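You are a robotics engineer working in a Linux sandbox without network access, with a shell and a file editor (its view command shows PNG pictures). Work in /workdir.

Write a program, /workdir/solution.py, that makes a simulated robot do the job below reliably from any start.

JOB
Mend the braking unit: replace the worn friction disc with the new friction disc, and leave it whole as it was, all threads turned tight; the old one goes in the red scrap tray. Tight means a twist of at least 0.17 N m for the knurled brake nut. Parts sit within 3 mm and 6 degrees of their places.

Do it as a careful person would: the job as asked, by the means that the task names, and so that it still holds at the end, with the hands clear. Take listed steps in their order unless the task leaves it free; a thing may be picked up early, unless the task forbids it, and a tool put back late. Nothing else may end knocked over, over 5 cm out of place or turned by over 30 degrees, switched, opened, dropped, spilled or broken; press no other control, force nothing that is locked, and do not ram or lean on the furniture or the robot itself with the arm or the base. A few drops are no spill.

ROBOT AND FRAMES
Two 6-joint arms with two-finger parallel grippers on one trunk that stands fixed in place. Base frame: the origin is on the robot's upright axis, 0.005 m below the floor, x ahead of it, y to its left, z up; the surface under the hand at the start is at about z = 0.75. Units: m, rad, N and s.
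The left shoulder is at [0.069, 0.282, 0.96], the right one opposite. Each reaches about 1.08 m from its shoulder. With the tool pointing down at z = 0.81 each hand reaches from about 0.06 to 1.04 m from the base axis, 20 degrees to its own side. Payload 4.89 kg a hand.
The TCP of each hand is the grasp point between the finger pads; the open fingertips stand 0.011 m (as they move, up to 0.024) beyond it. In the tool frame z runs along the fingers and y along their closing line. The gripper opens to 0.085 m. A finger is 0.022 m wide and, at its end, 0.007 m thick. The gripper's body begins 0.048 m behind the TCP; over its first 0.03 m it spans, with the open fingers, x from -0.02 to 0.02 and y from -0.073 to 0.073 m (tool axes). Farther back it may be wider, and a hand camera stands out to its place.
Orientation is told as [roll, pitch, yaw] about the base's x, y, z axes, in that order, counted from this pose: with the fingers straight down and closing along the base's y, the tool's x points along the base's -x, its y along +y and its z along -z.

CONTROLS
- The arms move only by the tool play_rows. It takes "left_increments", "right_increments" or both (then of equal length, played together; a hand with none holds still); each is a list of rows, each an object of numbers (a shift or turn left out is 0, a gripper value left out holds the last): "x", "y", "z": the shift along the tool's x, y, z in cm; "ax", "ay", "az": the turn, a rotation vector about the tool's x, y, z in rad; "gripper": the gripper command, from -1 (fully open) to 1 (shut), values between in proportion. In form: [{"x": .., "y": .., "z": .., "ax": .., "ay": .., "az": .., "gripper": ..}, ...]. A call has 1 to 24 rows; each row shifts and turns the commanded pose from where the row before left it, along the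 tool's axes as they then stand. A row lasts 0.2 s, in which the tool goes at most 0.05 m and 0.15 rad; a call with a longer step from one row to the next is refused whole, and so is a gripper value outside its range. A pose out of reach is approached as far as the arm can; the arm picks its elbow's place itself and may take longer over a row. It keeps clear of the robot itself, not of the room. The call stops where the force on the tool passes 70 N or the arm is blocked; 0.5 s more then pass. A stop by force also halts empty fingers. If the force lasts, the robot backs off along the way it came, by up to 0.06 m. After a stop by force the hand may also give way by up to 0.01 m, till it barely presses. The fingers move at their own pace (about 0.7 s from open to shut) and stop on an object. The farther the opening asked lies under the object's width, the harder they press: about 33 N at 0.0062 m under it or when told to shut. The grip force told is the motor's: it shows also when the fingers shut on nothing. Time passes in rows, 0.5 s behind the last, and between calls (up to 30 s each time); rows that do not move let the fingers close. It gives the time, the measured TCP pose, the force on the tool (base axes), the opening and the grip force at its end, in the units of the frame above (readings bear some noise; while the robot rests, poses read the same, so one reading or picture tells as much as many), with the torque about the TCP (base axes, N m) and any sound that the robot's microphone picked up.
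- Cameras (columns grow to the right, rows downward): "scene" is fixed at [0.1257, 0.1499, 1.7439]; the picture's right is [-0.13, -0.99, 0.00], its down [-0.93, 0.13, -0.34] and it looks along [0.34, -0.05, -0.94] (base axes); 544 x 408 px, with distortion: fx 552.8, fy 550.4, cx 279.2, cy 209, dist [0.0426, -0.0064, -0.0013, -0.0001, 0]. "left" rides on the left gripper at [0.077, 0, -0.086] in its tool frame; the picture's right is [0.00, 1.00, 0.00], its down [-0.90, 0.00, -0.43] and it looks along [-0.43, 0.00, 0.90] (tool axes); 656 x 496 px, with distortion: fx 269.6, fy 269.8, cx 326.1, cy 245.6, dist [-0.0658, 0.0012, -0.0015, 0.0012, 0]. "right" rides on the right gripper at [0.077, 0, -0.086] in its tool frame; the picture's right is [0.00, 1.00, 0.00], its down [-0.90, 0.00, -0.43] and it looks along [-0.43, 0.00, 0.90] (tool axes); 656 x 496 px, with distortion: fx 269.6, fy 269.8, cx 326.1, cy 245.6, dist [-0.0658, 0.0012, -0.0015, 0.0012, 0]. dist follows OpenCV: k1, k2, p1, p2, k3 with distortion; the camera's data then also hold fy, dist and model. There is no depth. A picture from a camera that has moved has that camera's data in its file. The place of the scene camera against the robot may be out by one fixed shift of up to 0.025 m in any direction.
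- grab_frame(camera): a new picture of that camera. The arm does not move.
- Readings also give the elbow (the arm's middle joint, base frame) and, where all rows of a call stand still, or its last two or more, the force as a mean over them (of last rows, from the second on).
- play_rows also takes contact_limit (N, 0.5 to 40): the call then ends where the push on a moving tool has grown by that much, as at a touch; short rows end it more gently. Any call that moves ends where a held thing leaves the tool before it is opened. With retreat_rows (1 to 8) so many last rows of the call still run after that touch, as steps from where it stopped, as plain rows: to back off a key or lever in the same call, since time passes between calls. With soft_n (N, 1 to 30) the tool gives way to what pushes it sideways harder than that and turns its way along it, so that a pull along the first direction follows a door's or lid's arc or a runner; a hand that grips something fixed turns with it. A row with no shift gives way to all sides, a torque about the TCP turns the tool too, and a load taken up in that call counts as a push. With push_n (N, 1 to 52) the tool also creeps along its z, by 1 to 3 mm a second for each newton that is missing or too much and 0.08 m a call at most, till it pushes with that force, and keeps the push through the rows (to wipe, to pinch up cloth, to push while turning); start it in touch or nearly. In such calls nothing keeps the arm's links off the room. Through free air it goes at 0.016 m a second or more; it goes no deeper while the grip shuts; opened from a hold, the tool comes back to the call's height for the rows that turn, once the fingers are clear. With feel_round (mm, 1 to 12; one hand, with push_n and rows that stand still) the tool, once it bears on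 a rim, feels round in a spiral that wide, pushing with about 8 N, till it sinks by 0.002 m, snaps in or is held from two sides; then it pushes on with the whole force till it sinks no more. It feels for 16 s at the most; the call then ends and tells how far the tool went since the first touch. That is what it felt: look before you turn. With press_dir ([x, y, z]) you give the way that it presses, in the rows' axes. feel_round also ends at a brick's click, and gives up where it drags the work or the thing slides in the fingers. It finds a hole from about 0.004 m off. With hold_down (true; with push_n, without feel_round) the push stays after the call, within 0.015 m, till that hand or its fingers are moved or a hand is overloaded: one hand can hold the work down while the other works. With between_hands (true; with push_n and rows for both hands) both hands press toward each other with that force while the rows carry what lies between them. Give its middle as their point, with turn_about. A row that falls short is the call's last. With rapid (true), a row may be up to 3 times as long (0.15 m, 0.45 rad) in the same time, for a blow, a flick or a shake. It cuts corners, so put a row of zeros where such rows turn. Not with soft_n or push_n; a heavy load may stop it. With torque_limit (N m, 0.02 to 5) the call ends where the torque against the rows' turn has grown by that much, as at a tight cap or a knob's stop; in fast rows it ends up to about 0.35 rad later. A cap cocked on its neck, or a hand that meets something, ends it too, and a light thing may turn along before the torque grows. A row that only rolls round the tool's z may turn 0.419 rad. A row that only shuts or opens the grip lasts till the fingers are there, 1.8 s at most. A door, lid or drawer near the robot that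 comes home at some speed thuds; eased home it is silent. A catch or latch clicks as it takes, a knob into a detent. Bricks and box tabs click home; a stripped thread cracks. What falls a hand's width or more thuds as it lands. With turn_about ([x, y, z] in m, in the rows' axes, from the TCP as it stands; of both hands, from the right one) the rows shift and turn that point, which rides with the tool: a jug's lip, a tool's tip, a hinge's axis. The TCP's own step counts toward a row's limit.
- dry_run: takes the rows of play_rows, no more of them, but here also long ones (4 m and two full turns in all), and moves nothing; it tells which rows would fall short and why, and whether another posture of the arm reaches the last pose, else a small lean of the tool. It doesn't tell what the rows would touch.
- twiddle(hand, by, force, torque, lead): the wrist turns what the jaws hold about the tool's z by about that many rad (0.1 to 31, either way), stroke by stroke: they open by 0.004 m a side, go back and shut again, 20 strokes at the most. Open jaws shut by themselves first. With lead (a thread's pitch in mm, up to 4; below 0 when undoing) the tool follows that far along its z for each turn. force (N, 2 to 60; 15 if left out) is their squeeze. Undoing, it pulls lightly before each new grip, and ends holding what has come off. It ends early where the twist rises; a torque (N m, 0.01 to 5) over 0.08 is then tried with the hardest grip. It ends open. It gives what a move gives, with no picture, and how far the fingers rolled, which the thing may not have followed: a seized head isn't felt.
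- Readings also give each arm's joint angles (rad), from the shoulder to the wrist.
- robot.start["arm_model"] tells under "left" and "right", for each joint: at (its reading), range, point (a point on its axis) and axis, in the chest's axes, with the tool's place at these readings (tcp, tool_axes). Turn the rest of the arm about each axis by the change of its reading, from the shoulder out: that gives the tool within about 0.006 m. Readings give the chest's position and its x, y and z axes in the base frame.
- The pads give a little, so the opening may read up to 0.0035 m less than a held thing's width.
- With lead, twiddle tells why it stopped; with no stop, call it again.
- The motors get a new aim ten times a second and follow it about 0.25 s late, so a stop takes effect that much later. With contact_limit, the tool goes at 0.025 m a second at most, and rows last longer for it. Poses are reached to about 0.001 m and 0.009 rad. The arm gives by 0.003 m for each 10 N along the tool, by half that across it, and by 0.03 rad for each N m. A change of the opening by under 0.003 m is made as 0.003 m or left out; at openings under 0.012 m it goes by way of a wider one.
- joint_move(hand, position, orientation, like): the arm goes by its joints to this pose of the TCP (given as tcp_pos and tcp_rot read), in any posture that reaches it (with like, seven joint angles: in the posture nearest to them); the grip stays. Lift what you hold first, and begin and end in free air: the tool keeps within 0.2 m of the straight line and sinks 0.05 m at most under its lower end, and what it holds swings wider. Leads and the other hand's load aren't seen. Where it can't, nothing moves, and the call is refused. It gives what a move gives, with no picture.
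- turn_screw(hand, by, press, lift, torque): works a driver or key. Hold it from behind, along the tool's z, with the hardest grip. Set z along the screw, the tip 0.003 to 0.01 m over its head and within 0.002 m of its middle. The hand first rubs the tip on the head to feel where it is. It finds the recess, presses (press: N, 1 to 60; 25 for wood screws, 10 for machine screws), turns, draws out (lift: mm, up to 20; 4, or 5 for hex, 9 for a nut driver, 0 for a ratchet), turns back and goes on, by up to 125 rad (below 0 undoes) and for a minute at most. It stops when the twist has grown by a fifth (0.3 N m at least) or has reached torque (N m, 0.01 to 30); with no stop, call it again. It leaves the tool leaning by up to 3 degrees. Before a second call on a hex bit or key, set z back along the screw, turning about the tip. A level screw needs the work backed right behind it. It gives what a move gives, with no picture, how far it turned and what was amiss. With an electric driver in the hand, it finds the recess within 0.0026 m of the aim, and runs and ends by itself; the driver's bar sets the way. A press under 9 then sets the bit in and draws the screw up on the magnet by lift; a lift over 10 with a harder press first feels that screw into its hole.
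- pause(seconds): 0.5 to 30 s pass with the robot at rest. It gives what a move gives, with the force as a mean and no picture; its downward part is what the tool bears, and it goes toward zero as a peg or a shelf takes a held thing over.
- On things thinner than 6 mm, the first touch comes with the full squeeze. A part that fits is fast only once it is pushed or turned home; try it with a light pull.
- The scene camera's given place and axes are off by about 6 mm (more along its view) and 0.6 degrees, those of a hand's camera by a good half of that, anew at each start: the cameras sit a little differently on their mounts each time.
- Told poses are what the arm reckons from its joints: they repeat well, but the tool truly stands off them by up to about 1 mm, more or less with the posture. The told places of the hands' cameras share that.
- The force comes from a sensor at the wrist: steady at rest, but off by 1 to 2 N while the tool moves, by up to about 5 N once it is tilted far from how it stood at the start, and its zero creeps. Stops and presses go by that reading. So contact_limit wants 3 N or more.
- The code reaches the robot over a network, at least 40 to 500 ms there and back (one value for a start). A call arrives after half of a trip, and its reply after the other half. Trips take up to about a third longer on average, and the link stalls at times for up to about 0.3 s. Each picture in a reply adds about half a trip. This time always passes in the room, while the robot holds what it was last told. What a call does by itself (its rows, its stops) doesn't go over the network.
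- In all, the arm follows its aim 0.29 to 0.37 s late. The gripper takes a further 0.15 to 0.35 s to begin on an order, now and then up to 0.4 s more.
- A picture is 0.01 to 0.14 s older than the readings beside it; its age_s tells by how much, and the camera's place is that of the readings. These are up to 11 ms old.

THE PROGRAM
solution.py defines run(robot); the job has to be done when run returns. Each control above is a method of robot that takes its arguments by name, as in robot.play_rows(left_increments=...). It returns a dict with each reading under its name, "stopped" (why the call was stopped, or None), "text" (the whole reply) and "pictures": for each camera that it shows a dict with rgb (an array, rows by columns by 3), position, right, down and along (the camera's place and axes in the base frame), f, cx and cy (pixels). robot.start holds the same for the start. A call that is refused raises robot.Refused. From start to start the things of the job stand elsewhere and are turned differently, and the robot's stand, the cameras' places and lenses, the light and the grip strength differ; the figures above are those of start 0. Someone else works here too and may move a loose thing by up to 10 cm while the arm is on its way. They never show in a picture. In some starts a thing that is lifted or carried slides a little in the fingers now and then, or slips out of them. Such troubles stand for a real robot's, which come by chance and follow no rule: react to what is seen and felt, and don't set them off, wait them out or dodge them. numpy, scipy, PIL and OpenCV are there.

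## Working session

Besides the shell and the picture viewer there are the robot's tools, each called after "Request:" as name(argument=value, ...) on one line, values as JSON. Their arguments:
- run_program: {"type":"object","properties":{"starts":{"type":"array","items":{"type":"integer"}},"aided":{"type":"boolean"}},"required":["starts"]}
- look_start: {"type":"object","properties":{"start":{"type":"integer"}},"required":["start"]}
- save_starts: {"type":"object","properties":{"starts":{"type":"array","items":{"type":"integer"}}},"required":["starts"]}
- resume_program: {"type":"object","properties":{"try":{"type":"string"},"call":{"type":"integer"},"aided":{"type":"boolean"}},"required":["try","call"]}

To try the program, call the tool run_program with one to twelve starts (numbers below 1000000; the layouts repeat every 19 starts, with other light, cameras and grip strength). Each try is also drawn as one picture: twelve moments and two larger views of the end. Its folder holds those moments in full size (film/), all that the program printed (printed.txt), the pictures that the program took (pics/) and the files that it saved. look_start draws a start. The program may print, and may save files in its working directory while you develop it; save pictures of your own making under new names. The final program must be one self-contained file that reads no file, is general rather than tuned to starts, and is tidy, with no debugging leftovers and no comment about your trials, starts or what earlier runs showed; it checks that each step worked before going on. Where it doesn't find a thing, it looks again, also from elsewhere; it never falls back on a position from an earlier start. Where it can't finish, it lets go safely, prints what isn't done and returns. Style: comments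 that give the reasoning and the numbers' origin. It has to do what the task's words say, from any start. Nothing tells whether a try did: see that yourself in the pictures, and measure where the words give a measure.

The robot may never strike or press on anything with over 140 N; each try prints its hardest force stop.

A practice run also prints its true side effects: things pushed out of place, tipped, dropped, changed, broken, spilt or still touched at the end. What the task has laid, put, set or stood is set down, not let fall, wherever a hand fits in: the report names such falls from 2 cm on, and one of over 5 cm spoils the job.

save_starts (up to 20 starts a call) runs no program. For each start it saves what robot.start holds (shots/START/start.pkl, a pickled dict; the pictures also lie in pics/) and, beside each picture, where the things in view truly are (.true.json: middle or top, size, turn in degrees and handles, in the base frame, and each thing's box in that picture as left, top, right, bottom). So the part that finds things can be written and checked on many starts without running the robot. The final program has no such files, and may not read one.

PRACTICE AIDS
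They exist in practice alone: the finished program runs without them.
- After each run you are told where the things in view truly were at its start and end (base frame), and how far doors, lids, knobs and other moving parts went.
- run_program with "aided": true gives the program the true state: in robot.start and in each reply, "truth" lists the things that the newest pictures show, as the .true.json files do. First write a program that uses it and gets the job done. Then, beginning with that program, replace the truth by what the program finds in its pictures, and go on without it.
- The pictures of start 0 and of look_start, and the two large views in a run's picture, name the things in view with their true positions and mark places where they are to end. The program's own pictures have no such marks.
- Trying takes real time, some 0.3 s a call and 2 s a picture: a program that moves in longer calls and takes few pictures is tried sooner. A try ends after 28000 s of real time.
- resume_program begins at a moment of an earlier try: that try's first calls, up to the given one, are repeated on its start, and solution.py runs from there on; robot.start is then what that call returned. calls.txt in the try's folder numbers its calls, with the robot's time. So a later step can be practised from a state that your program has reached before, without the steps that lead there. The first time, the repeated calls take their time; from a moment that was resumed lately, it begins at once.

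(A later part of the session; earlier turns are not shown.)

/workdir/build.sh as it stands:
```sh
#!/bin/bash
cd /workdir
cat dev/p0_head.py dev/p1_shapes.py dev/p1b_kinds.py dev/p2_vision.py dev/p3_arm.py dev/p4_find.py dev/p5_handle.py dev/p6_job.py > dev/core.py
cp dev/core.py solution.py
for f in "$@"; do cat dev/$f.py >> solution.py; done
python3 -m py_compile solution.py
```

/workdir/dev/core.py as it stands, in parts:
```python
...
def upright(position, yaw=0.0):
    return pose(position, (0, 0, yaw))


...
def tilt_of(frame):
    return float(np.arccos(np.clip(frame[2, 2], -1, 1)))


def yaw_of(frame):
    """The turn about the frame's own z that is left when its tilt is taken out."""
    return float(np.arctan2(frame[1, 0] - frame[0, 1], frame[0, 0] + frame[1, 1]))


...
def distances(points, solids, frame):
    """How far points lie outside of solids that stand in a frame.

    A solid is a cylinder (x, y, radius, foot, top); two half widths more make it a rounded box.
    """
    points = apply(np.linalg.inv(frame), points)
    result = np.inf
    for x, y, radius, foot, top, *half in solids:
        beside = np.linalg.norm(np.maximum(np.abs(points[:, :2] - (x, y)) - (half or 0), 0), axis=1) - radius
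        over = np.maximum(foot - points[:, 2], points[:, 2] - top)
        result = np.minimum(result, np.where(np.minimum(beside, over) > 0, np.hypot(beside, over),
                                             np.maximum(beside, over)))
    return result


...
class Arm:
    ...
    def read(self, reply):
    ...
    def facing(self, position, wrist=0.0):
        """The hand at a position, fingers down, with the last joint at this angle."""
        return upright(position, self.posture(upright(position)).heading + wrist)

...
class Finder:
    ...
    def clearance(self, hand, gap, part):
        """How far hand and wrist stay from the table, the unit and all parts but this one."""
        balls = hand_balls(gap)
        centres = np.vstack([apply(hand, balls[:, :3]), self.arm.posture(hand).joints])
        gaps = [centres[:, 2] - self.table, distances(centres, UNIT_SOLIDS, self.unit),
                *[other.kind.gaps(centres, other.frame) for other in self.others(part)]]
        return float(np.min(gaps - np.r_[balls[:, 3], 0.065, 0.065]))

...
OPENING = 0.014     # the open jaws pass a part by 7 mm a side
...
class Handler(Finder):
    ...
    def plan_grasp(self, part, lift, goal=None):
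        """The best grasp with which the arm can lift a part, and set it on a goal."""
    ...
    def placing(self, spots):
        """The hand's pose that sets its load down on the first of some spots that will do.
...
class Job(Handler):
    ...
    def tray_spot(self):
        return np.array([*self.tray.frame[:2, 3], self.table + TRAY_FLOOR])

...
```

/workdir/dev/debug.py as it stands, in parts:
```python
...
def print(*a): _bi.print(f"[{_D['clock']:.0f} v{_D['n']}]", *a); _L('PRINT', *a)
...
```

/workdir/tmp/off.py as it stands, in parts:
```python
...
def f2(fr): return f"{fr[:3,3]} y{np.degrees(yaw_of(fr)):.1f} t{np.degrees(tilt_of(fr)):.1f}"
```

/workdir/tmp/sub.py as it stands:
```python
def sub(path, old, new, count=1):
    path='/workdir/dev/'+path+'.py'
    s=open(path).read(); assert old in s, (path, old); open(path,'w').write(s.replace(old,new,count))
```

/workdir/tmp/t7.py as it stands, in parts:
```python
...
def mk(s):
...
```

```bash
cd /workdir && cat dev/p2_vision.py dev/debug.py dev/drops.py
```

```text
# ---------------------------------------------------------------------------------------- vision

SEEN = 0.55     # the share of an outline that has to be found; chance gives about a quarter


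class View:
    """A picture with its camera.  A hand's view also knows the hand's pose and what it holds."""

    def __init__(self, picture):
        self.image = cv2.GaussianBlur(np.asarray(picture["rgb"], np.float32), (0, 0), 0.7)
        self.camera = pose(picture["position"], Rotation.from_matrix(
            np.c_[picture["right"], picture["down"], picture["along"]]).as_rotvec())
        self.focal = np.array([picture["f"], picture.get("fy", picture["f"])])
        self.centre = np.array([picture["cx"], picture["cy"]])
        self.distortion = picture.get("dist", np.zeros(5))
        self.hand = self.gap = self.load = None

    def project(self, points, nudge=None):
        """Pixels of base-frame points; what is behind or far beside the camera falls outside."""
        camera = self.camera if nudge is None else self.camera @ nudge
        local = (points - camera[:3, 3]) @ camera[:3, :3]
        x, y = (local[:, :2] / np.maximum(local[:, 2:], 1e-3)).T
        k1, k2, p1, p2, k3 = self.distortion
        r2 = x * x + y * y
        gain = 1 + r2 * (k1 + r2 * (k2 + r2 * k3))
        pixels = np.c_[x * gain + 2 * p1 * x * y + p2 * (r2 + 2 * x * x),
                       y * gain + 2 * p2 * x * y + p1 * (r2 + 2 * y * y)] * self.focal + self.centre
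        pixels[(local[:, 2] < 0.01) | (r2 > 4)] = -1000
        return pixels

    def sample(self, pixels):
        return cv2.remap(self.image, pixels.astype(np.float32), None, cv2.INTER_LINEAR,
                         borderMode=cv2.BORDER_REPLICATE)

    def shows(self, points, past_load=True):
        """Which points lie in the picture, not behind the gripper nor behind what it holds."""
        pixels = self.project(points)
        size = np.array(self.image.shape[1::-1])
        shown = np.all((pixels > 3) & (pixels < size - 4), axis=1)
        if self.hand is None:
            return shown
        to_hand = np.linalg.inv(self.hand)
        local, eye = apply(to_hand, points), apply(to_hand, self.camera[:3, 3])
        # Follow each ray through the fingers' two sides; 30 mm over the TCP the palm begins.
        for side in (FINGER_HALF_WIDTH, -FINGER_HALF_WIDTH):
            share = np.clip((side - local[:, 0]) / (eye[0] - local[:, 0] + 1e-9), 0, 1)
            x, y, z = (local + share[:, None] * (eye - local)).T
            outward, above_tip = np.abs(y) - self.gap / 2, z + fingertip(self.gap)
            finger = (above_tip > -0.001) & (outward > -0.0008) & (outward < thickness(above_tip) + 0.002)
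            shown &= ~((np.abs(x) < FINGER_HALF_WIDTH + 1e-4) & (finger | (z > 0.03)))
        if past_load and self.load is not None:
            shape, frame = self.load
            to_load = np.linalg.inv(frame)
            shown &= ~shape.hides(apply(to_load, points), apply(to_load, self.camera[:3, 3]))
        return shown

    def plan(self, grid):
        """The colours at a grid of base-frame points, and which of them are in sight."""
        points = grid.reshape(-1, 3)
        colours = self.sample(self.project(points).reshape(*grid.shape[:2], 2))
        return colours, self.shows(points).reshape(grid.shape[:2])

    def edges(self, shape, frame, reach, held):
        """Look `reach` pixels to both sides of each visible outline sample for an edge.

        Gives the samples' numbers, the edges' pixels, the outline's normals in the picture, and
        how far off each edge lies (infinite where there is none).
        """
        index, outward = shape.outline(relative(frame, self.camera)[:3, 3])
        shown = self.shows(apply(frame, shape.points[index]), past_load=not held)
        index, outward = index[shown], outward[shown]
        if len(index) == 0:
            return index, np.zeros((0, 2)), np.zeros((0, 2)), np.zeros(0)
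        pixels, ahead, outside = (self.project(apply(frame, shape.points[index] + 1e-4 * way))
                                  for way in (0, shape.tangents[index], outward))
        along = (ahead - pixels) / (np.linalg.norm(ahead - pixels, axis=1, keepdims=True) + 1e-12)
        normal = along[:, ::-1] * (1, -1)
        normal *= np.sign(((outside - pixels) * normal).sum(1))[:, None]

        offsets = np.arange(-reach - 0.5, reach + 0.75, 0.5)
        line = pixels[:, None] + offsets[:, None] * normal[:, None]
        across = (self.sample(line - normal[:, None]) - self.sample(line + normal[:, None])) / 2
        lengthwise = (self.sample(line - along[:, None]) - self.sample(line + along[:, None])) / 2
        tints = shape.tints[index, None]
        size = np.linalg.norm(across, axis=2)
        strength = np.where(tints.any(axis=2), (across * tints).sum(2), size)

        # An edge is a peak of the gradient that stands over the grain (3 grey levels a pixel) and
        # runs the outline's way.  The root keeps a strong neighbour from outbidding a near edge.
        before, middle, after = strength[:, :-2], strength[:, 1:-1], strength[:, 2:]
        aligned = (np.linalg.norm(lengthwise, axis=2) < 0.7 * size)[:, 1:-1]
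        peaks = (middle >= before) & (middle > after) & (middle > 3) & aligned
        merit = peaks * np.sqrt(np.abs(middle)) * np.exp(-0.5 * (offsets[1:-1] / reach) ** 2)
        best = np.arange(len(index)), merit.argmax(1)
        bend = np.minimum(before[best] - 2 * middle[best] + after[best], -1e-6)
        offset = offsets[1:-1][best[1]] + np.clip(0.25 * (before[best] - after[best]) / bend, -0.5, 0.5)
        return index, pixels + offset[:, None] * normal, normal, np.where(peaks[best], offset, np.inf)


def match(shape, frame, views, held=False, reach=1.0, doubt=0):
    """The share of the visible outline that has an edge within `reach` pixels of its place.

    `doubt` adds so many misses to each view, which favours a pose that explains more edges.
    """
    offsets = np.concatenate([view.edges(shape, frame, reach, held)[3] for view in views])
    count = max(len(offsets) + doubt * len(views), 0.3 * np.sum(shape.facing > 0))
    return float(np.sum(np.abs(offsets) < reach) / count)


def fit(shape, frame, views, freedom, axes=np.eye(3), held=False, camera_freedom=None,
        reaches=(7, 5, 3, 2, 1.5, 1.5)):
    """Move a shape till its outlines lie on the edges in the views.

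    `freedom` is how far it may be expected to shift and turn along and about `axes`.  With
    `camera_freedom`, the camera's place on the hand is fitted too.  Gives the shape's pose and
    the camera's correction.
    """
    scale = np.r_[freedom, np.zeros(6) if camera_freedom is None else camera_freedom]
    free = np.flatnonzero(scale)
    pivot = apply(frame, (0, 0, shape.points[:, 2].max()))

    def unpack(values):
        full = np.zeros(12)
        full[free] = values * scale[free]
        moved = pose(pivot + axes @ full[:3], axes @ full[3:6]) @ pose(-pivot) @ frame
        return moved, pose(full[6:9], full[9:])

    def misses(values, found):
        moved, nudge = unpack(values)
        return np.concatenate([
            ((view.project(apply(moved, shape.points[index]), nudge) - pixels) * normal).sum(1)
            for view, (index, pixels, normal) in zip(views, found)])

    values = np.zeros(len(free))
    for reach in reaches:
        moved, nudge = unpack(values)
        found = []
        for view in views:
            # Nudging the camera is the same as moving the shape the opposite way before it.
            seen = view.camera @ relative(view.camera @ nudge, moved)
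            *columns, offset = view.edges(shape, seen, reach, held)
            found.append([column[np.isfinite(offset)] for column in columns])
        for _ in range(3):
            miss = misses(values, found)
            slopes = np.array([(misses(values + step, found) - miss) / 1e-3
                               for step in 1e-3 * np.eye(len(free))])
            weighted = slopes / (1 + (miss / (0.3 * reach)) ** 2)   # Cauchy: stray edges fade out
            values -= np.linalg.solve(weighted @ slopes.T + np.eye(len(free)), weighted @ miss + values)
    return unpack(values)


def level_grid(centre, z, half, step):
    ticks = np.arange(-half, half, step)
    x, y = np.meshgrid(centre[0] + ticks, centre[1] + ticks)
    return np.dstack([x, y, np.full_like(x, z)])


def patch_score(kind, colours, shown, step):
    """How well a patch of the kind's colour and size stands out at each place of a plan."""
    size = int((1.3 * kind.radius + 0.01) / step)
    radii = np.hypot(*np.mgrid[-size:size + 1, -size:size + 1]) * step
    inside, around = radii < kind.radius, (radii > 1.15 * kind.radius + 0.004) & (radii < size * step)
    likely = (kind.colour(colours) * shown).astype(np.float32)
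    return cv2.filter2D(likely, -1, inside / inside.sum() - around / around.sum())


def rim_score(kind, colours, shown, step, squashes):
    """How much of a rim of the kind's size runs round each place of a plan.

    Bare metal mirrors the room and has no colour of its own.  Edges are compared by twice their
    angle, so that light on dark counts like dark on light; a tilted rim is a squashed circle.
    """
    slopes = sum(cv2.Sobel(colours, -1, *way, scale=1 / 8) * unit for way, unit in (((1, 0), 1), ((0, 1), 1j)))
    edges = (slopes ** 2).sum(2)
    edges = edges * shown / (np.abs(edges) + 50)
    size = int(kind.radius / step) + 2
    y, x = np.mgrid[-size:size + 1, -size:size + 1] * step
    scores = []
    for squash in squashes:
        for turn in np.exp(1j * np.arange(0, np.pi, np.pi / 6 if squash < 1 else np.pi)):
            place = (x + 1j * y) / turn
            weight = np.exp(-((np.hypot(place.real, place.imag / squash) - kind.radius) / step) ** 2)
            wanted = np.exp(2j * np.angle((place.real + 1j * place.imag / squash ** 2) * turn))
            scores.append(sum(cv2.filter2D(part(edges).astype(np.float32), -1, part(wanted) * weight / weight.sum())
                              for part in (np.real, np.imag)))
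    return np.max(scores, axis=0)


def proposals(kind, views, zone, tumbled):
    """Likely places of a thing's middle in a zone: a centre, a half width and heights over that.

    Of several views two have to agree, which rules out the pictures on the standing leaflet.
    """
    (x, y, z), half, rises = zone
    step = 0.003
    rate = patch_score
    if kind.colour is grey:
        rate = partial(rim_score, squashes=(1, 0.88, 0.76, 0.62) if tumbled else (1,))
    grids = np.array([level_grid((x, y), z + kind.middle[2] + rise, half, step) for rise in rises])
    score = np.array([np.sort([rate(kind, *view.plan(grid), step) for view in views], axis=0)[-2:][0]
                      for grid in grids])
    for _ in range(10 if tumbled else 6):
        best = np.unravel_index(score.argmax(), score.shape)
        if score[best] < 0.15:
            return
        yield grids[best]
        score[np.linalg.norm((grids - grids[best]) * (1, 1, 0.4), axis=3) < 0.01 + 0.3 * kind.radius] = 0


def attitudes(steepest):
    """Turns that point a thing's axis to all sides, half a radian apart, up to this tilt."""
    for tilt in np.arange(0, min(steepest, np.pi) + 0.01, np.pi / 6):
        for way in np.linspace(0, 2 * np.pi, 1 + int(4 * np.pi * np.sin(tilt)), endpoint=False):
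            yield tilt * np.cos(way), tilt * np.sin(way), 0


def refine(kind, frame, views, loose):
    """The pose near a guess that fits the views best; a loose thing may also rise and tilt.

    The round outlines go first, as they look alike at any turn; of the turns that look alike in
    all outlines, the one nearest to the guess is taken.
    """
    freedom = [0.02, 0.02, 0.01 * loose, 0.2 * loose, 0.2 * loose, 0.2]
    if kind.rounds:
        frame = fit(kind.rounds, frame, views, freedom)[0]
    if kind.period:
        turns = [frame @ upright((0, 0, 0), turn)
                 for turn in np.arange(-kind.period / 2, kind.period / 2, 0.05)]
        reach = 2.0 if kind.rounds else 7.0
        frame = max(turns, key=lambda turned: match(kind.shape, turned, views, reach=reach))
        frame = fit(kind.shape, frame, views, freedom, reaches=(2 * reach, reach, 2, 1.5, 1.5))[0]
    if loose:
        # The tilt is the least sure figure: a thing that fits about as well at rest is at rest.
        rest = min(kind.rests, key=lambda tilt: abs(tilt - tilt_of(frame)))
        middle = apply(frame, kind.middle)
        level = fit(kind.shape, pose(middle, tipping(frame, rest)) @ pose(-middle) @ frame, views,
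                    [0.02, 0.02, 0.01, 0, 0, 0.2], reaches=(3, 2, 1.5))[0]
        if match(kind.shape, level, views) > match(kind.shape, frame, views) - 0.06:
            return level
    return frame


def is_seen(kind, frame, views):
    """Whether two of the views, or the only one, show such outlines with such a colour inside."""
    inside = apply(frame, ring(0.7 * kind.radius, kind.middle[2], count=24)[:, :3])
    votes = [match(kind.shape, frame, [view]) > SEEN
             and kind.colour(view.sample(view.project(inside)[None])).mean() > 0.4 for view in views]
    return sum(votes) >= min(2, len(views))


def detect(kind, views, zones, yaw=0.0, loose=True, tumbled=False):
    """The poses of the things of a kind in some zones, the best seen first.

    A thing that has tumbled may lean on something, by up to 65 degrees from a way it would rest.
    """
    def merit(frame, reach=1.0):
        return match(kind.shape, frame, views, reach=reach, doubt=30)

    steepest = max(kind.rests) + 1.13 if tumbled else 0.5
    found = []
    for place in (place for zone in zones for place in proposals(kind, views, zone, tumbled)):
        guesses = [pose(place, turn) @ upright(-kind.middle, yaw) for turn in attitudes(steepest)]
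        if kind.rounds:
            guesses = [fit(kind.rounds, guess, views, [0.02, 0.02, 0.005 * loose, 0, 0, 0], reaches=(9, 5))[0]
                       for guess in guesses]
        guesses = sorted(guesses, key=partial(merit, reach=2.0))[-4:]
        found += [frame for frame in (refine(kind, guess, views, loose) for guess in guesses)
                  if is_seen(kind, frame, views) and tilt_of(frame) < steepest
                  and abs(apply(frame, kind.middle)[2] - place[2]) < 0.015 + 0.7 * kind.radius]
    distinct = []
    for frame in sorted(found, key=merit, reverse=True):
        middle = apply(frame, kind.middle)
        if all(np.linalg.norm(apply(other, kind.middle) - middle) > 1.5 * kind.radius for other in distinct):
            distinct.append(frame)
    return distinct


def bare_table(views, grid, sample):
    """Where some view shows a grid on the table to be bare, and where it is in sight at all.

    Bare table is smooth, and has the hue that prevails in a sample of the grid.
    """
    plans = [view.plan(grid) for view in views]
    table = np.median(np.vstack([colours[shown & sample] for colours, shown in plans]), axis=0)
    bare = []
    for colours, shown in plans:
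        hue = np.linalg.norm(shares(colours) - shares(table), axis=2)
        light = colours.sum(2) / table.sum()
        rough = cv2.morphologyEx(light, cv2.MORPH_GRADIENT, np.ones((3, 3), np.uint8))
        bare.append(shown & (hue < 0.04) & (light > 0.5) & (rough < 0.14))
    return np.any(bare, axis=0), np.any([shown for _, shown in plans], axis=0)



# ======== development wrapper (not part of the final program)
import pickle as _pk, time as _tm, functools as _ft, builtins as _bi, traceback as _tb
np.set_printoptions(precision=4, suppress=True, linewidth=200)
_D = dict(n=0, truth=[], clock=0, t0=_tm.time(), job=None, hook=None, last=None)
_log = open('log.txt', 'w')
def _L(*a): _bi.print(f"[{_D['clock']:.0f}]", *a, file=_log, flush=True)
def print(*a): _bi.print(f"[{_D['clock']:.0f} v{_D['n']}]", *a); _L('PRINT', *a)
def _f(fr): return None if fr is None else f"{fr[:3,3]} y{np.degrees(yaw_of(fr)):.1f} t{np.degrees(tilt_of(fr)):.1f}"
_NAMES = {id(COVER): 'red brake cover', id(NUT): 'knurled brake nut', id(PLATE): 'pressure plate', id(NEW_DISC): 'new friction disc', id(WORN_DISC): 'worn friction disc', id(TRAY): 'red scrap tray'}
def _err(kind, fr):
    if fr is None: return ''
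    name = _NAMES.get(id(kind), 'braking unit'); h = 0.09 if name == 'braking unit' else 0.025 if kind is TRAY else kind.height
    c = apply(fr, (0, 0, h / 2)); ts = [t for t in _D['truth'] or [] if t['name'] == name and 'centre' in t]
    if not ts: return ''
    t = min(ts, key=lambda t: np.linalg.norm(c - t['centre'])); per = np.pi if kind is None else kind.period or 1e-6
    return f"ERR {np.round((c - t['centre']) * 1000, 1)} yaw {np.degrees(wrap(yaw_of(fr) - np.radians(t['yaw']), per)):.1f} truetilt {t['tilt']}"
class _Rob:
    def __init__(s, r): s.r = r; s.start = r.start; s.Refused = r.Refused
    def grab_frame(s, camera):
        d = s.r.grab_frame(camera=camera); _D['truth'] = d.get('truth'); _D['pic'] = d['pictures'][camera]; return d
    def __getattr__(s, n):
        def raw(**k):
            d = getattr(s.r, n)(**k); _D['clock'] = d['clock']; _D['last'] = d
            ex = [l[:150] for l in d['text'].split('\n') if not l.startswith(('left_', 'right_', 'chest', 'clock', 'left joints', 'right joints'))]
            _L('   .', n, {a: (len(b) if isinstance(b, list) else b) for a, b in k.items()}, d['left_tcp_pos'], d['left_tcp_rot'], 'F', d['left_ft_force'], 'Tz', d['left_torque'][2], 'gap', d['left_finger_gap'], d['left_grasp_force'], 'q6', d['left_joint angles'][-1], ex or '')
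            j = _D['job']
            if j and j.arm.load and d.get('truth'):
                h = pose(d['left_tcp_pos'], Rotation.from_euler('xyz', d['left_tcp_rot']).as_rotvec()); old = _D['truth']; _D['truth'] = d['truth']
                _L('   . held', _err(j.arm.load.kind, h @ j.arm.grip)); _D['truth'] = old
            return d
        return (lambda **k: _D['hook'](raw, k)) if _D['hook'] else raw
def _wrap(cls, name, after):
    f = getattr(cls, name)
    def g(self, *a, **k):
        r = f(self, *a, **k); after(self, r, *a); return r
    setattr(cls, name, g)
def _look(arm, v):
    _D['n'] += 1; j = _D['job']; pic = dict(_D['pic']); pic['rgb'] = cv2.imencode('.png', np.asarray(pic['rgb'], np.uint8))[1]
    _pk.dump(dict(pic=pic, camera=v.camera, hand=v.hand, gap=v.gap, load=arm.load and (_NAMES[id(arm.load.kind)], arm.grip), truth=_D['truth'], clock=_D['clock'], unit=j.unit, table=j.table,
                  fitted=[p.name for p in j.fitted], frames={p.name: p.frame for p in j.parts}), open(f"v{_D['n']:03d}.pkl", 'wb'))
    _L(f"  view v{_D['n']:03d}", [x.name for x in _tb.extract_stack() if x.name not in ('g', 'look', '_look', 'look_from', '<genexpr>', '<listcomp>')][-2:])
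def _q(kind, fr, views, **k): return [round(match(kind.shape, fr, [v], **k), 2) for v in views]
_wrap(Arm, 'look', _look)
_wrap(Job, 'calibrate', lambda j, r: _L('calibrated', j.arm.correction[:3, 3], turn_of(j.arm.correction), 'table', round(j.table, 4), _err(COVER, j.cover.frame)))
_wrap(Job, 'inspect', lambda j, r, p, g: _L('inspect', p.name, r, *((_f(p.frame), _q(p.kind, p.frame, j.close_views), _err(p.kind, p.frame)) if r else ())))
_wrap(Job, 'search', lambda j, r, p, vs, *a: _L('search', p.name, [(_f(x), _q(p.kind, x, vs), _err(p.kind, x)) for x in r]))
_wrap(Job, 'sight_unit', lambda j, r, v: _L('unit', r, _f(j.unit), 'q', _q(j.unit_kind(), j.unit, [v]), _err(None, j.unit)))
_wrap(Job, 'check_grip', lambda j, r, v: _L('grip', j.arm.load.name, 'slid', r, _f(j.arm.grip), 'q', _q(j.arm.load.kind, v.hand @ j.arm.grip, [v], held=True), _err(j.arm.load.kind, v.hand @ j.arm.grip)))
_wrap(Job, 'plan_grasp', lambda j, r, p, *a: _L('grasp', p.name, _f(r[0]), r[1], 'hand', _f(p.frame @ r[0]), 'room', round(j.clearance(p.frame @ r[0], r[1] + OPENING, p), 4)))
_wrap(Job, 'placing', lambda j, r, s: _L('placing', j.arm.load.name, len(s), 'hand', _f(r), 'part', _f(r @ j.arm.grip)))
_wrap(Job, 'nut_rise', lambda j, r, n, v: _L('rise', n.name, r and round(r * 1000, 2), _q(NUT, raised(j.seat(n), r or 0), [v], reach=2.0)))
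_wrap(Job, 'is_seated', lambda j, r, p, v: _L('seated', p.name, r, _q(p.kind, j.seat(p), [v], reach=1.5), _err(p.kind, j.seat(p))))
_wrap(Job, 'attempt', lambda j, r, t, *a: _L('=== done' if r else '=== FAILED', t, 'real', round(_tm.time() - _D['t0'])))
def run(robot):
    j = _D['job'] = Job(_Rob(robot)); j.run()

# ======== practice harness: lets go of parts on the way, to exercise the recovery
_H = dict(rng=None, key=None, left=None, done=set())
_P = {'the cover': 0.0, 'the pressure plate': 0.5, 'the worn disc': 0.6, 'the new disc': 0.6, 'nut': 0.25}
_NEAR = {('the cover', True): 2, ('the pressure plate', True): 1, ('the pressure plate', False): 1, ('the worn disc', False): 1, ('the new disc', True): 1}
_RANGE = {'the cover': (0.02, 0.11), 'the pressure plate': (0.02, 0.1), 'the worn disc': (0.01, 0.09), 'the new disc': (0.01, 0.09)}
def _true(kind):
    return [(np.round(t['centre'], 3).tolist(), t['tilt']) for t in _D['last'].get('truth') or [] if t['name'] == _NAMES[id(kind)] and 'centre' in t]
def _hook(raw, k):
    j = _D['job']; part = j and j.arm.load; rows = k.get('left_increments')
    if _H['rng'] is None and j: _H['rng'] = np.random.default_rng(int(np.asarray(j.robot.start['pictures']['scene']['rgb']).sum()) + _SEED)
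    if not part or not rows or len(k) > 1: return raw(**k)
    key = part.name, j.worn.handled and part is not j.worn
    _H.setdefault('n', {})
    if _H['n'].get(key, 0) < _NEAR.get(key, 0) and tilt_of(j.arm.grip) < 0.3 and j.holds_squarely():
        h = j.arm.hand.copy(); want = _H['rng'].uniform(*_RANGE[part.name]); d0 = flat_distance(h, j.unit)
        for i, r in enumerate(rows):
            h = h @ pose(np.array([r.get(a, 0) for a in 'xyz']) / 100 * TO_TOOL, np.array([r.get(a, 0) for a in ('ax', 'ay', 'az')]) * TO_TOOL)
            if (flat_distance(h, j.unit) - want) * (d0 - want) < 0:
                _H['n'][key] = _H['n'].get(key, 0) + 1
                return _drop(raw, j, key, rows, i)
    if key in _NEAR: return raw(**k)
    if key not in _H['done']:
        _H['done'].add(key); _H['key'] = key
        _H['left'] = _H['rng'].uniform(0, 0.32) if _H['rng'].random() < _P.get(part.name, _P['nut']) else None
    if _H['left'] is None or _H['key'] != key: return raw(**k)
    for i, r in enumerate(rows):
        _H['left'] -= np.linalg.norm([r.get(a, 0) for a in 'xyz']) / 100
        if _H['left'] < 0: break
    else: return raw(**k)
    _H['left'] = None
    return _drop(raw, j, key, rows, i)
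def _drop(raw, j, key, rows, i):
    i = max(i - 1, 0)
    rows = [dict(r) for r in rows[:i + 4]]; rows[i].update(Arm.jaw_rows(j.arm.gap + 0.008)[0])
    raw(left_increments=rows); d = dict(raw(left_increments=Arm.jaw_rows(0) + [{'x': 0.0}] * 2))
    print('HARNESS drop', key, 'hand from unit', np.round(np.array(d['left_tcp_pos']) - j.unit[:3, 3], 3))
    d['stopped'] = 'the held thing left the tool'; d['text'] += '\nthe held thing left the tool'
    return d
_SEED = 0
_D['hook'] = _hook
```

```bash
cd /workdir && for f in tmp/sub.py tmp/lg.sh tmp/off.py tmp/t7.py tmp/t14.py tmp/t16.py; do echo "=== $f"; cat $f; done; ls runs | tail -14; df -h /workdir | tail -1
```

```text
=== tmp/sub.py
def sub(path, old, new, count=1):
    path='/workdir/dev/'+path+'.py'
    s=open(path).read(); assert old in s, (path, old); open(path,'w').write(s.replace(old,new,count))
=== tmp/lg.sh
#!/bin/bash
# lg.sh run t0 t1
awk -F'[][]' -v a=$2 -v b=$3 '$2>=a && $2<=b' /workdir/runs/$1/log.txt | grep -v '\. held' | sed -e "s/play_rows {'left_increments': /rows{/" -e 's/   \. //' -e 's/the commanded pose.*//' -e 's/(left hand)//' | cut -c1-${4:-230}
=== tmp/off.py
import sys,pickle,cv2,numpy as np,glob
sys.path.insert(0,'/workdir/dev')
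from core import *
import core
np.set_printoptions(precision=4,suppress=True,linewidth=200)
KINDS={'red brake cover':COVER,'knurled brake nut':NUT,'pressure plate':PLATE,'new friction disc':NEW_DISC,'worn friction disc':WORN_DISC,'red scrap tray':TRAY}
def load(run,n):
    d=pickle.load(open(f'/workdir/runs/{run}/v{n:03d}.pkl','rb')); pic=dict(d['pic']); pic['rgb']=cv2.imdecode(pic['rgb'],1)
    v=View(pic); v.camera,v.hand,v.gap=d['camera'],d['hand'],d['gap']; v.rgb=pic['rgb']; v.d=d
    if d['load']: v.load=KINDS[d['load'][0]].shape, v.hand@d['load'][1]
    return v
def true_frames(v,name):
    k=KINDS[name]; h=0.025 if k is TRAY else k.height
    return [upright(np.array(t['centre'])-h/2*UP,np.radians(t['yaw'])) for t in v.d['truth'] or [] if t['name']==name and 'centre' in t]
def draw(v,items,path=None,around=None,half=70,sc=4):
    im=cv2.resize(v.rgb[...,::-1],None,fx=sc,fy=sc,interpolation=cv2.INTER_CUBIC)
    for shape,fr,*held in items:
        idx,px,n,off=v.edges(shape,fr,1.0,bool(held))
        p=px-np.where(np.isfinite(off),off,0)[:,None]*n
        for q,o in zip(p,off): cv2.circle(im,tuple(np.round((q+0.5)*sc-0.5).astype(int).tolist()),1,(0,255,0) if abs(o)<1 else (255,0,255),-1)
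    if around is not None:
        c=np.clip(v.project(np.array([around]))[0],half,np.array(v.rgb.shape[1::-1])-half).astype(int); im=im[(c[1]-half)*sc:(c[1]+half)*sc,(c[0]-half)*sc:(c[0]+half)*sc]
    if path: cv2.imwrite(path,im)
    return im
def f2(fr): return f"{fr[:3,3]} y{np.degrees(yaw_of(fr)):.1f} t{np.degrees(tilt_of(fr)):.1f}"
=== tmp/t7.py
exec(open('/workdir/tmp/off.py').read())
import json,time
def mk(s):
    class R: start=pickle.load(open(f'/workdir/shots/{s}/start.pkl','rb'))
    T={}
    for ss in (s%19+19,s%19,s):
      for f in glob.glob(f'/workdir/shots/{ss}/pics/*.true.json'):
        for t in json.load(open(f))['things']:
            if 'centre' in t: T[t['name']]=t
    j=Job(R); u=T['braking unit']; j.table=u['foot_top_z'][0]; j.unit=upright((*u['centre'][:2],j.table),np.radians(u['yaw']))
    for p in j.fitted: p.frame=j.seat(p)
    return j,T
if __name__=='__main__':
  for s in range(19):
    j,T=mk(s); out=[]
    def P(p,lift,goal=None):
        t=time.time()
        try:
            g,w,_=j.plan_grasp(p,lift,goal); h=p.frame@g
            out.append(f"{p.name[4:9]} lean{np.degrees(tilt_of(g)):.0f} w{w} tip{(apply(g,hand_balls(w)[:140,:3])[:,2].min())*1e3:.1f} q6{j.arm.posture(h).wrist:.1f} room{j.clearance(h,w+OPENING,p)*1e3:.0f} {time.time()-t:.1f}s")
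        except Mishap as m: out.append(str(m))
    P(j.cover,0.072); j.cover.frame=None
    for n in j.nuts: n.frame=None
    P(j.plate,0.023); j.plate.frame=None
    if 'red scrap tray' in T:
        goal=np.array([*T['red scrap tray']['centre'][:2],j.table+0.004]); sw=yaw_of(j.arm.facing(goal))-yaw_of(j.arm.facing(j.unit[:3,3]))
        P(j.worn,0.04,upright(goal,yaw_of(j.unit)+sw))
    j.new.frame=upright((*T['new friction disc']['centre'][:2],j.table+0.008),np.radians(T['new friction disc']['yaw'])); P(j.new,0.012)
    print(s,' | '.join(out))
=== tmp/t14.py
__name__='x'
exec(open('/workdir/tmp/t7.py').read())
import re
def job_at(run,n):
    v=load(run,n); j,_=mk(0); j.unit,j.table=v.d['unit'],v.d['table']
    for p in j.parts: p.frame=v.d['frames'][p.name]
    j.fitted={p for p in j.parts if p.name in v.d['fitted']}
    return j,v
=== tmp/t16.py
exec(open('/workdir/tmp/t14.py').read())
def views_of(run,what):
    return [int(m[1]) for m in re.finditer(r"view v(\d+).*'"+what+"'",open(f'/workdir/runs/{run}/log.txt').read())]
for run,last,name in [('015_start38',137,'the cover'),('015_start44',120,'the cover'),('015_start47',27,'the cover'),('015_start40',49,'nut 3'),('015_start43',75,'the pressure plate'),('015_start48',37,'nut 3'),('015_start38',87,'nut 1'),('015_start41',70,'the worn disc'),('015_start50',54,'the new disc'),('015_start50',114,'nut 1')]:
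    ns=[n for n in views_of(run,'inspect') if n<=last][-3:]
    j,v=job_at(run,ns[-1]); p=next(p for p in j.parts if p.name==name); p.handled=True
    j.close_views=[load(run,n) for n in ns]; j.overviews=[load(run,[n for n in views_of(run,'look_over_table') if n<=last][-1])]
    t=time.time()
    if p is j.plate:
        fs=j.search(p,j.close_views,p.frame,0.2); print([(f2(f),[round(match(p.kind.shape,f,[v]),2) for v in j.close_views]) for f in fs],time.time()-t); p.frame=fs[0]; t=time.time()
    print(run,name,f2(p.frame))
    try:
      for k in range(5):
        c=j.plan_grasp(p,0.012); g,w,_=c; h=p.frame@g
        print('   grasp',f2(g),w,'hand',f2(h),'q6',round(j.arm.posture(h).wrist,2),'clutter',round(j.clutter_beside(p)(c),2),'room',round(j.clearance(h,w+OPENING,p),4),round(time.time()-t,1)); t=time.time()
        j.arm.load,j.arm.grip,j.arm.gap=p,np.linalg.inv(g),w
        if j.holds_squarely(): break
        sp=j.free_spots(p); h=j.placing(sp); p.frame=h@j.arm.grip; print('   place',len(sp),f2(h),'part',f2(p.frame),round(time.time()-t,1)); t=time.time()
        p.handled=False
        if p is j.plate: break
    except Mishap as m: print('   ',m,time.time()-t)
015_start54
015_start56
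016_start57
016_start58
016_start59
016_start61
016_start62
016_start64
016_start65
016_start66
016_start68
016_start71
016_start72
016_start75
/dev/vda        252G  6.4G   75G   8% /
```

```bash
cd /workdir && python3 - <<'E'
exec(open('tmp/sub.py').read())
sub('p1_shapes','''        beside = np.linalg.norm(np.maximum(np.abs(points[:, :2] - (x, y)) - (half or 0), 0), axis=1) - radius
''','''        outside = np.abs(points[:, :2] - (x, y)) - (half or 0)
        beside = np.linalg.norm(np.maximum(outside, 0), axis=1) + np.minimum(outside.max(1), 0) - radius
''')
E
./build.sh debug; cat > tmp/t18.py <<'E'
__name__='x'
exec(open('/workdir/tmp/t7.py').read())
for s in range(19):
    j,T=mk(s); out=[]
    j.cover.frame=None; j.plate.frame=None
    for n in j.nuts: n.frame=None
    j.fitted={j.worn}
    if 'red scrap tray' not in T: print(s,'no tray'); continue
    t=T['red scrap tray']; j.tray.frame=upright((*t['centre'][:2],j.table),np.radians(t['yaw']))
    goal=j.tray_spot(); sw=yaw_of(j.arm.facing(goal))-yaw_of(j.arm.facing(j.unit[:3,3]))
    t0=time.time()
    try:
        g,w,_=j.plan_grasp(j.worn,0.04,upright(goal,yaw_of(j.unit)+sw))
        j.arm.load,j.arm.grip,j.arm.gap=j.worn,np.linalg.inv(g),w
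        h=j.placing([goal]); print(s,'lean',np.degrees(tilt_of(g)).round(),w,f2(h),'part',f2(h@j.arm.grip),round(j.clearance(h,w+OPENING,j.worn),4),round(time.time()-t0,1))
    except Mishap as m: print(s,m)
E
python3 tmp/t18.py
```

```text
0 lean 0.0 0.028 [ 0.586  -0.145   0.7879] y-37.1 t0.0 part [ 0.586  -0.145   0.7535] y-67.1 t0.0 0.012 0.6
1 lean 0.0 0.028 [ 0.565  -0.04    0.7809] y-31.0 t0.0 part [ 0.565  -0.04    0.7465] y-91.0 t0.0 0.012 0.5
2 lean 0.0 0.028 [ 0.602  -0.14    0.7919] y-36.0 t0.0 part [ 0.602  -0.14    0.7575] y-96.0 t0.0 0.012 0.5
3 lean 0.0 0.028 [ 0.617  -0.187   0.7799] y-38.1 t0.0 part [ 0.617  -0.187   0.7455] y-158.1 t0.0 0.012 0.5
4 lean 0.0 0.028 [ 0.541  -0.203   0.7889] y-42.5 t0.0 part [ 0.541  -0.203   0.7545] y167.5 t0.0 0.012 0.5
5 lean 0.0 0.028 [ 0.537  -0.295   0.7799] y-47.3 t0.0 part [ 0.537  -0.295   0.7455] y-107.3 t0.0 0.012 0.5
6 lean 0.0 0.028 [ 0.635  -0.174   0.7789] y-36.6 t0.0 part [ 0.635  -0.174   0.7445] y173.4 t0.0 0.012 0.5
7 lean 0.0 0.028 [ 0.532  -0.15    0.7879] y-39.9 t0.0 part [ 0.532  -0.15    0.7535] y-159.9 t0.0 0.012 0.5
8 lean 0.0 0.028 [ 0.737  -0.184   0.7849] y-33.2 t0.0 part [ 0.737  -0.184   0.7505] y146.8 t0.0 0.012 0.5
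9 no tray
10 lean 0.0 0.028 [ 0.568  -0.11    0.7859] y-35.7 t0.0 part [ 0.568  -0.11    0.7515] y-155.7 t0.0 0.012 0.5
11 lean 4.0 0.028 [ 0.7855 -0.165   0.7738] y-30.6 t3.8 part [ 0.794  -0.17    0.7385] y-150.6 t0.0 0.0122 0.6
12 no tray
13 lean 0.0 0.028 [ 0.631  -0.134   0.7749] y-34.4 t0.0 part [ 0.631  -0.134   0.7405] y-154.4 t0.0 0.012 0.6
14 lean 0.0 0.028 [ 0.7121 -0.218   0.7934] y-35.9 t0.0 part [ 0.719  -0.223   0.7575] y-170.9 t0.0 0.0135 0.3
15 lean 0.0 0.028 [ 0.674  -0.156   0.7799] y-34.0 t0.0 part [ 0.674  -0.156   0.7455] y-154.0 t0.0 0.012 0.5
16 lean 0.0 0.028 [ 0.59   -0.19    0.7859] y-39.5 t0.0 part [ 0.59   -0.19    0.7515] y-129.5 t0.0 0.012 0.5
17 lean 0.0 0.028 [ 0.534  -0.205   0.7919] y-43.0 t0.0 part [ 0.534  -0.205   0.7575] y-103.0 t0.0 0.012 0.5
18 lean 0.0 0.028 [ 0.615  -0.197   0.7839] y-38.7 t0.0 part [ 0.615  -0.197   0.7495] y-158.7 t0.0 0.012 0.6
```

```bash
cd /workdir && for r in 016_start71 016_start65 016_start72; do echo == $r; cat runs/$r/printed.txt | cut -c1-200 | head -40; done
```

```text
== 016_start71
[444 v34] HARNESS drop ('the pressure plate', False) hand from unit [-0.109 -0.073  0.153]
[444 v34] take the pressure plate off: the pressure plate has slipped out of the fingers
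[479 v42] take the pressure plate off: the unit is not to be seen
[513 v50] take the pressure plate off: the unit is not to be seen
[546 v58] take the pressure plate off: the unit is not to be seen
[580 v66] take the pressure plate off: the unit is not to be seen
[615 v74] take the pressure plate off: the unit is not to be seen
[615 v74] Not done: take the pressure plate off; put the worn disc in the scrap tray; fit the new disc; fit the pressure plate; fit and tighten nut 1; fit and tighten nut 2; fit and tighten nut 3; fit
== 016_start65
[209 v23] undo nut 1: nut 1 has slipped out of the fingers
[389 v35] HARNESS drop ('nut 2', False) hand from unit [-0.054 -0.041  0.155]
[389 v35] undo nut 2: nut 2 has slipped out of the fingers
[603 v51] HARNESS drop ('the pressure plate', False) hand from unit [-0.13  -0.126  0.153]
[603 v51] take the pressure plate off: the pressure plate has slipped out of the fingers
[673 v60] take the pressure plate off: the fingers cannot get at the pressure plate
[710 v68] take the pressure plate off: the fingers cannot get at the pressure plate
[746 v76] take the pressure plate off: the fingers cannot get at the pressure plate
[782 v84] take the pressure plate off: the fingers cannot get at the pressure plate
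[818 v92] take the pressure plate off: the fingers cannot get at the pressure plate
[818 v92] Not done: take the pressure plate off; put the worn disc in the scrap tray; fit the new disc; fit the pressure plate; fit and tighten nut 1; fit and tighten nut 2; fit and tighten nut 3; fit
== 016_start72
[420 v29] HARNESS drop ('nut 3', False) hand from unit [ 0.064 -0.026  0.156]
[420 v29] undo nut 3: nut 3 has slipped out of the fingers
[505 v38] undo nut 3: nut 3 has been moved
[566 v44] undo nut 3: nut 3 has been moved
[630 v50] undo nut 3: nut 3 has been moved
[735 v59] HARNESS drop ('the pressure plate', False) hand from unit [-0.047 -0.12   0.152]
[735 v59] take the pressure plate off: the pressure plate has slipped out of the fingers
[860 v73] put the worn disc in the scrap tray: the fingers cannot get at the worn disc
[911 v77] put the worn disc in the scrap tray: the fingers cannot get at the worn disc
[962 v81] put the worn disc in the scrap tray: the fingers cannot get at the worn disc
[1013 v85] put the worn disc in the scrap tray: the fingers cannot get at the worn disc
[1064 v89] put the worn disc in the scrap tray: the fingers cannot get at the worn disc
[1115 v93] put the worn disc in the scrap tray: the fingers cannot get at the worn disc
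[1115 v93] Not done: put the worn disc in the scrap tray; fit the new disc; fit the pressure plate; fit and tighten nut 1; fit and tighten nut 2; fit and tighten nut 3; fit the cover; press the cover 
```

```bash
cd /workdir && tmp/lg.sh 016_start65 595 680 260 | grep -v 'rows{' ; tmp/lg.sh 016_start72 418 570 260 | grep -v 'rows{'; cat tmp/mont.py
```

```text
[597] placing the pressure plate 5 hand [ 0.63   -0.0811  0.7772] y-31.1 t0.0 part [ 0.6242 -0.0777  0.7469] y118.9 t0.0
[603] PRINT HARNESS drop ('the pressure plate', False) hand from unit [-0.13  -0.126  0.153]
[603] PRINT take the pressure plate off: the pressure plate has slipped out of the fingers
[610]   view v052 ['remove', 'look_for_room']
[612]   view v053 ['remove', 'look_for_room']
[618]   view v054 ['take_off', 'locate_unit']
[618] unit True [0.8986 0.1719 0.7469] y166.0 t0.0 q [0.9] 
[618] seated the pressure plate False [0.55] 
[623]   view v055 ['locate', 'inspect']
[627]   view v056 ['locate', 'inspect']
[631]   view v057 ['locate', 'inspect']
[631] search the pressure plate [('[0.8465 0.0693 0.7648] y-90.0 t180.0', [0.98, 0.88, 0.77], '')]
[665]   view v058 ['locate', 'inspect']
[669]   view v059 ['locate', 'inspect']
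[673]   view v060 ['locate', 'inspect']
[673] inspect the pressure plate True [0.8471 0.0691 0.7644] y-135.0 t180.0 [0.93, 0.95, 0.93] 
[673] PRINT take the pressure plate off: the fingers cannot get at the pressure plate
[420] PRINT HARNESS drop ('nut 3', False) hand from unit [ 0.064 -0.026  0.156]
[420] PRINT undo nut 3: nut 3 has slipped out of the fingers
[428]   view v030 ['remove_nut', 'look_for_room']
[434]   view v031 ['remove_nut', 'locate_unit']
[434] unit True [0.6424 0.1189 0.7515] y-125.8 t0.0 q [0.94] ERR [-0.6 -0.1  0.5] yaw 0.2 truetilt 0
[434] rise nut 3 None [0.28]
[438]   view v032 ['locate', 'inspect']
[443]   view v033 ['locate', 'inspect']
[447]   view v034 ['locate', 'inspect']
[447] search nut 3 [('[0.6044 0.0164 0.7524] y-8.8 t0.0', [0.81, 0.92, 0.75], 'ERR [ 0.4 -0.6  1.4] yaw -0.0 truetilt 0'), ('[0.6122 0.0266 0.7706] y-14.9 t16.9', [0.21, 0.6, 0.61], 'ERR [ 5.   7.6 19. ] yaw -0.0 truetilt 0')]
[468]   view v035 ['locate', 'inspect']
[473]   view v036 ['locate', 'inspect']
[477]   view v037 ['locate', 'inspect']
[477] inspect nut 3 True [0.6033 0.0162 0.7512] y7.9 t0.0 [0.92, 0.87, 0.87] ERR [-0.7 -0.8  0.2] yaw 0.0 truetilt 0
[477] grasp nut 3 [0.     0.     0.0338] y-0.0 t0.0 0.02 hand [0.6033 0.0162 0.7851] y7.9 t0.0 room 0.003
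[505]   view v038 ['remove_nut', 'pick']
[505] PRINT undo nut 3: nut 3 has been moved
[516]   view v039 ['remove_nut', 'look_for_room']
[522]   view v040 ['remove_nut', 'locate_unit']
[522] unit True [0.6424 0.1191 0.7515] y-125.8 t0.0 q [0.96] ERR [-0.6  0.1  0.5] yaw 0.2 truetilt 0
[522] rise nut 3 None [0.19]
[527]   view v041 ['locate', 'inspect']
[532]   view v042 ['locate', 'inspect']
[536]   view v043 ['locate', 'inspect']
[536] inspect nut 3 True [0.6034 0.0162 0.7518] y20.1 t0.0 [0.89, 0.9, 0.86] ERR [-0.6 -0.8  0.8] yaw 0.0 truetilt 0
[536] grasp nut 3 [0.     0.     0.0338] y15.0 t0.0 0.02 hand [0.6034 0.0162 0.7856] y35.1 t0.0 room 0.0058
[566]   view v044 ['remove_nut', 'pick']
[566] PRINT undo nut 3: nut 3 has been moved
import sys,cv2,numpy as np,pickle
# usage: mont.py out cols scale [rot] files...
out,cols,sc=sys.argv[1],int(sys.argv[2]),float(sys.argv[3])
fs=sys.argv[4:]; rot=False; crop=None
while fs[0]=='rot' or fs[0].startswith('crop='):
    if fs[0]=='rot': rot=True
    else: crop=list(map(int,fs[0][5:].split(',')))
    fs=fs[1:]
ims=[]
for f in fs:
    im=cv2.imread(f) if not f.endswith('pkl') else cv2.imdecode(pickle.load(open(f,'rb'))['pic']['rgb'],1)[...,::-1].copy()
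    if crop: im=im[crop[1]:crop[3],crop[0]:crop[2]]
    if rot: im=im[::-1,::-1].copy()
    im=cv2.resize(im,None,fx=sc,fy=sc,interpolation=cv2.INTER_CUBIC if sc>1 else cv2.INTER_AREA)
    if ims and im.shape!=ims[0].shape: im=cv2.resize(im,ims[0].shape[1::-1])
    cv2.putText(im,'/'.join(f.split('/')[-2:]),(3,14),0,0.5,(0,255,255),1); ims.append(im)
while len(ims)%cols: ims.append(ims[0]*0)
cv2.imwrite(out,np.vstack([np.hstack(ims[i:i+cols]) for i in range(0,len(ims),cols)]))
```

```bash
cd /workdir && python3 tmp/mont.py tmp/m.png 3 0.8 runs/016_start65/v05{2,8,9}.pkl runs/016_start72/v0{36,38,44}.pkl runs/016_start71/v03{5,6,7}.pkl
```

```text
(no output)
```

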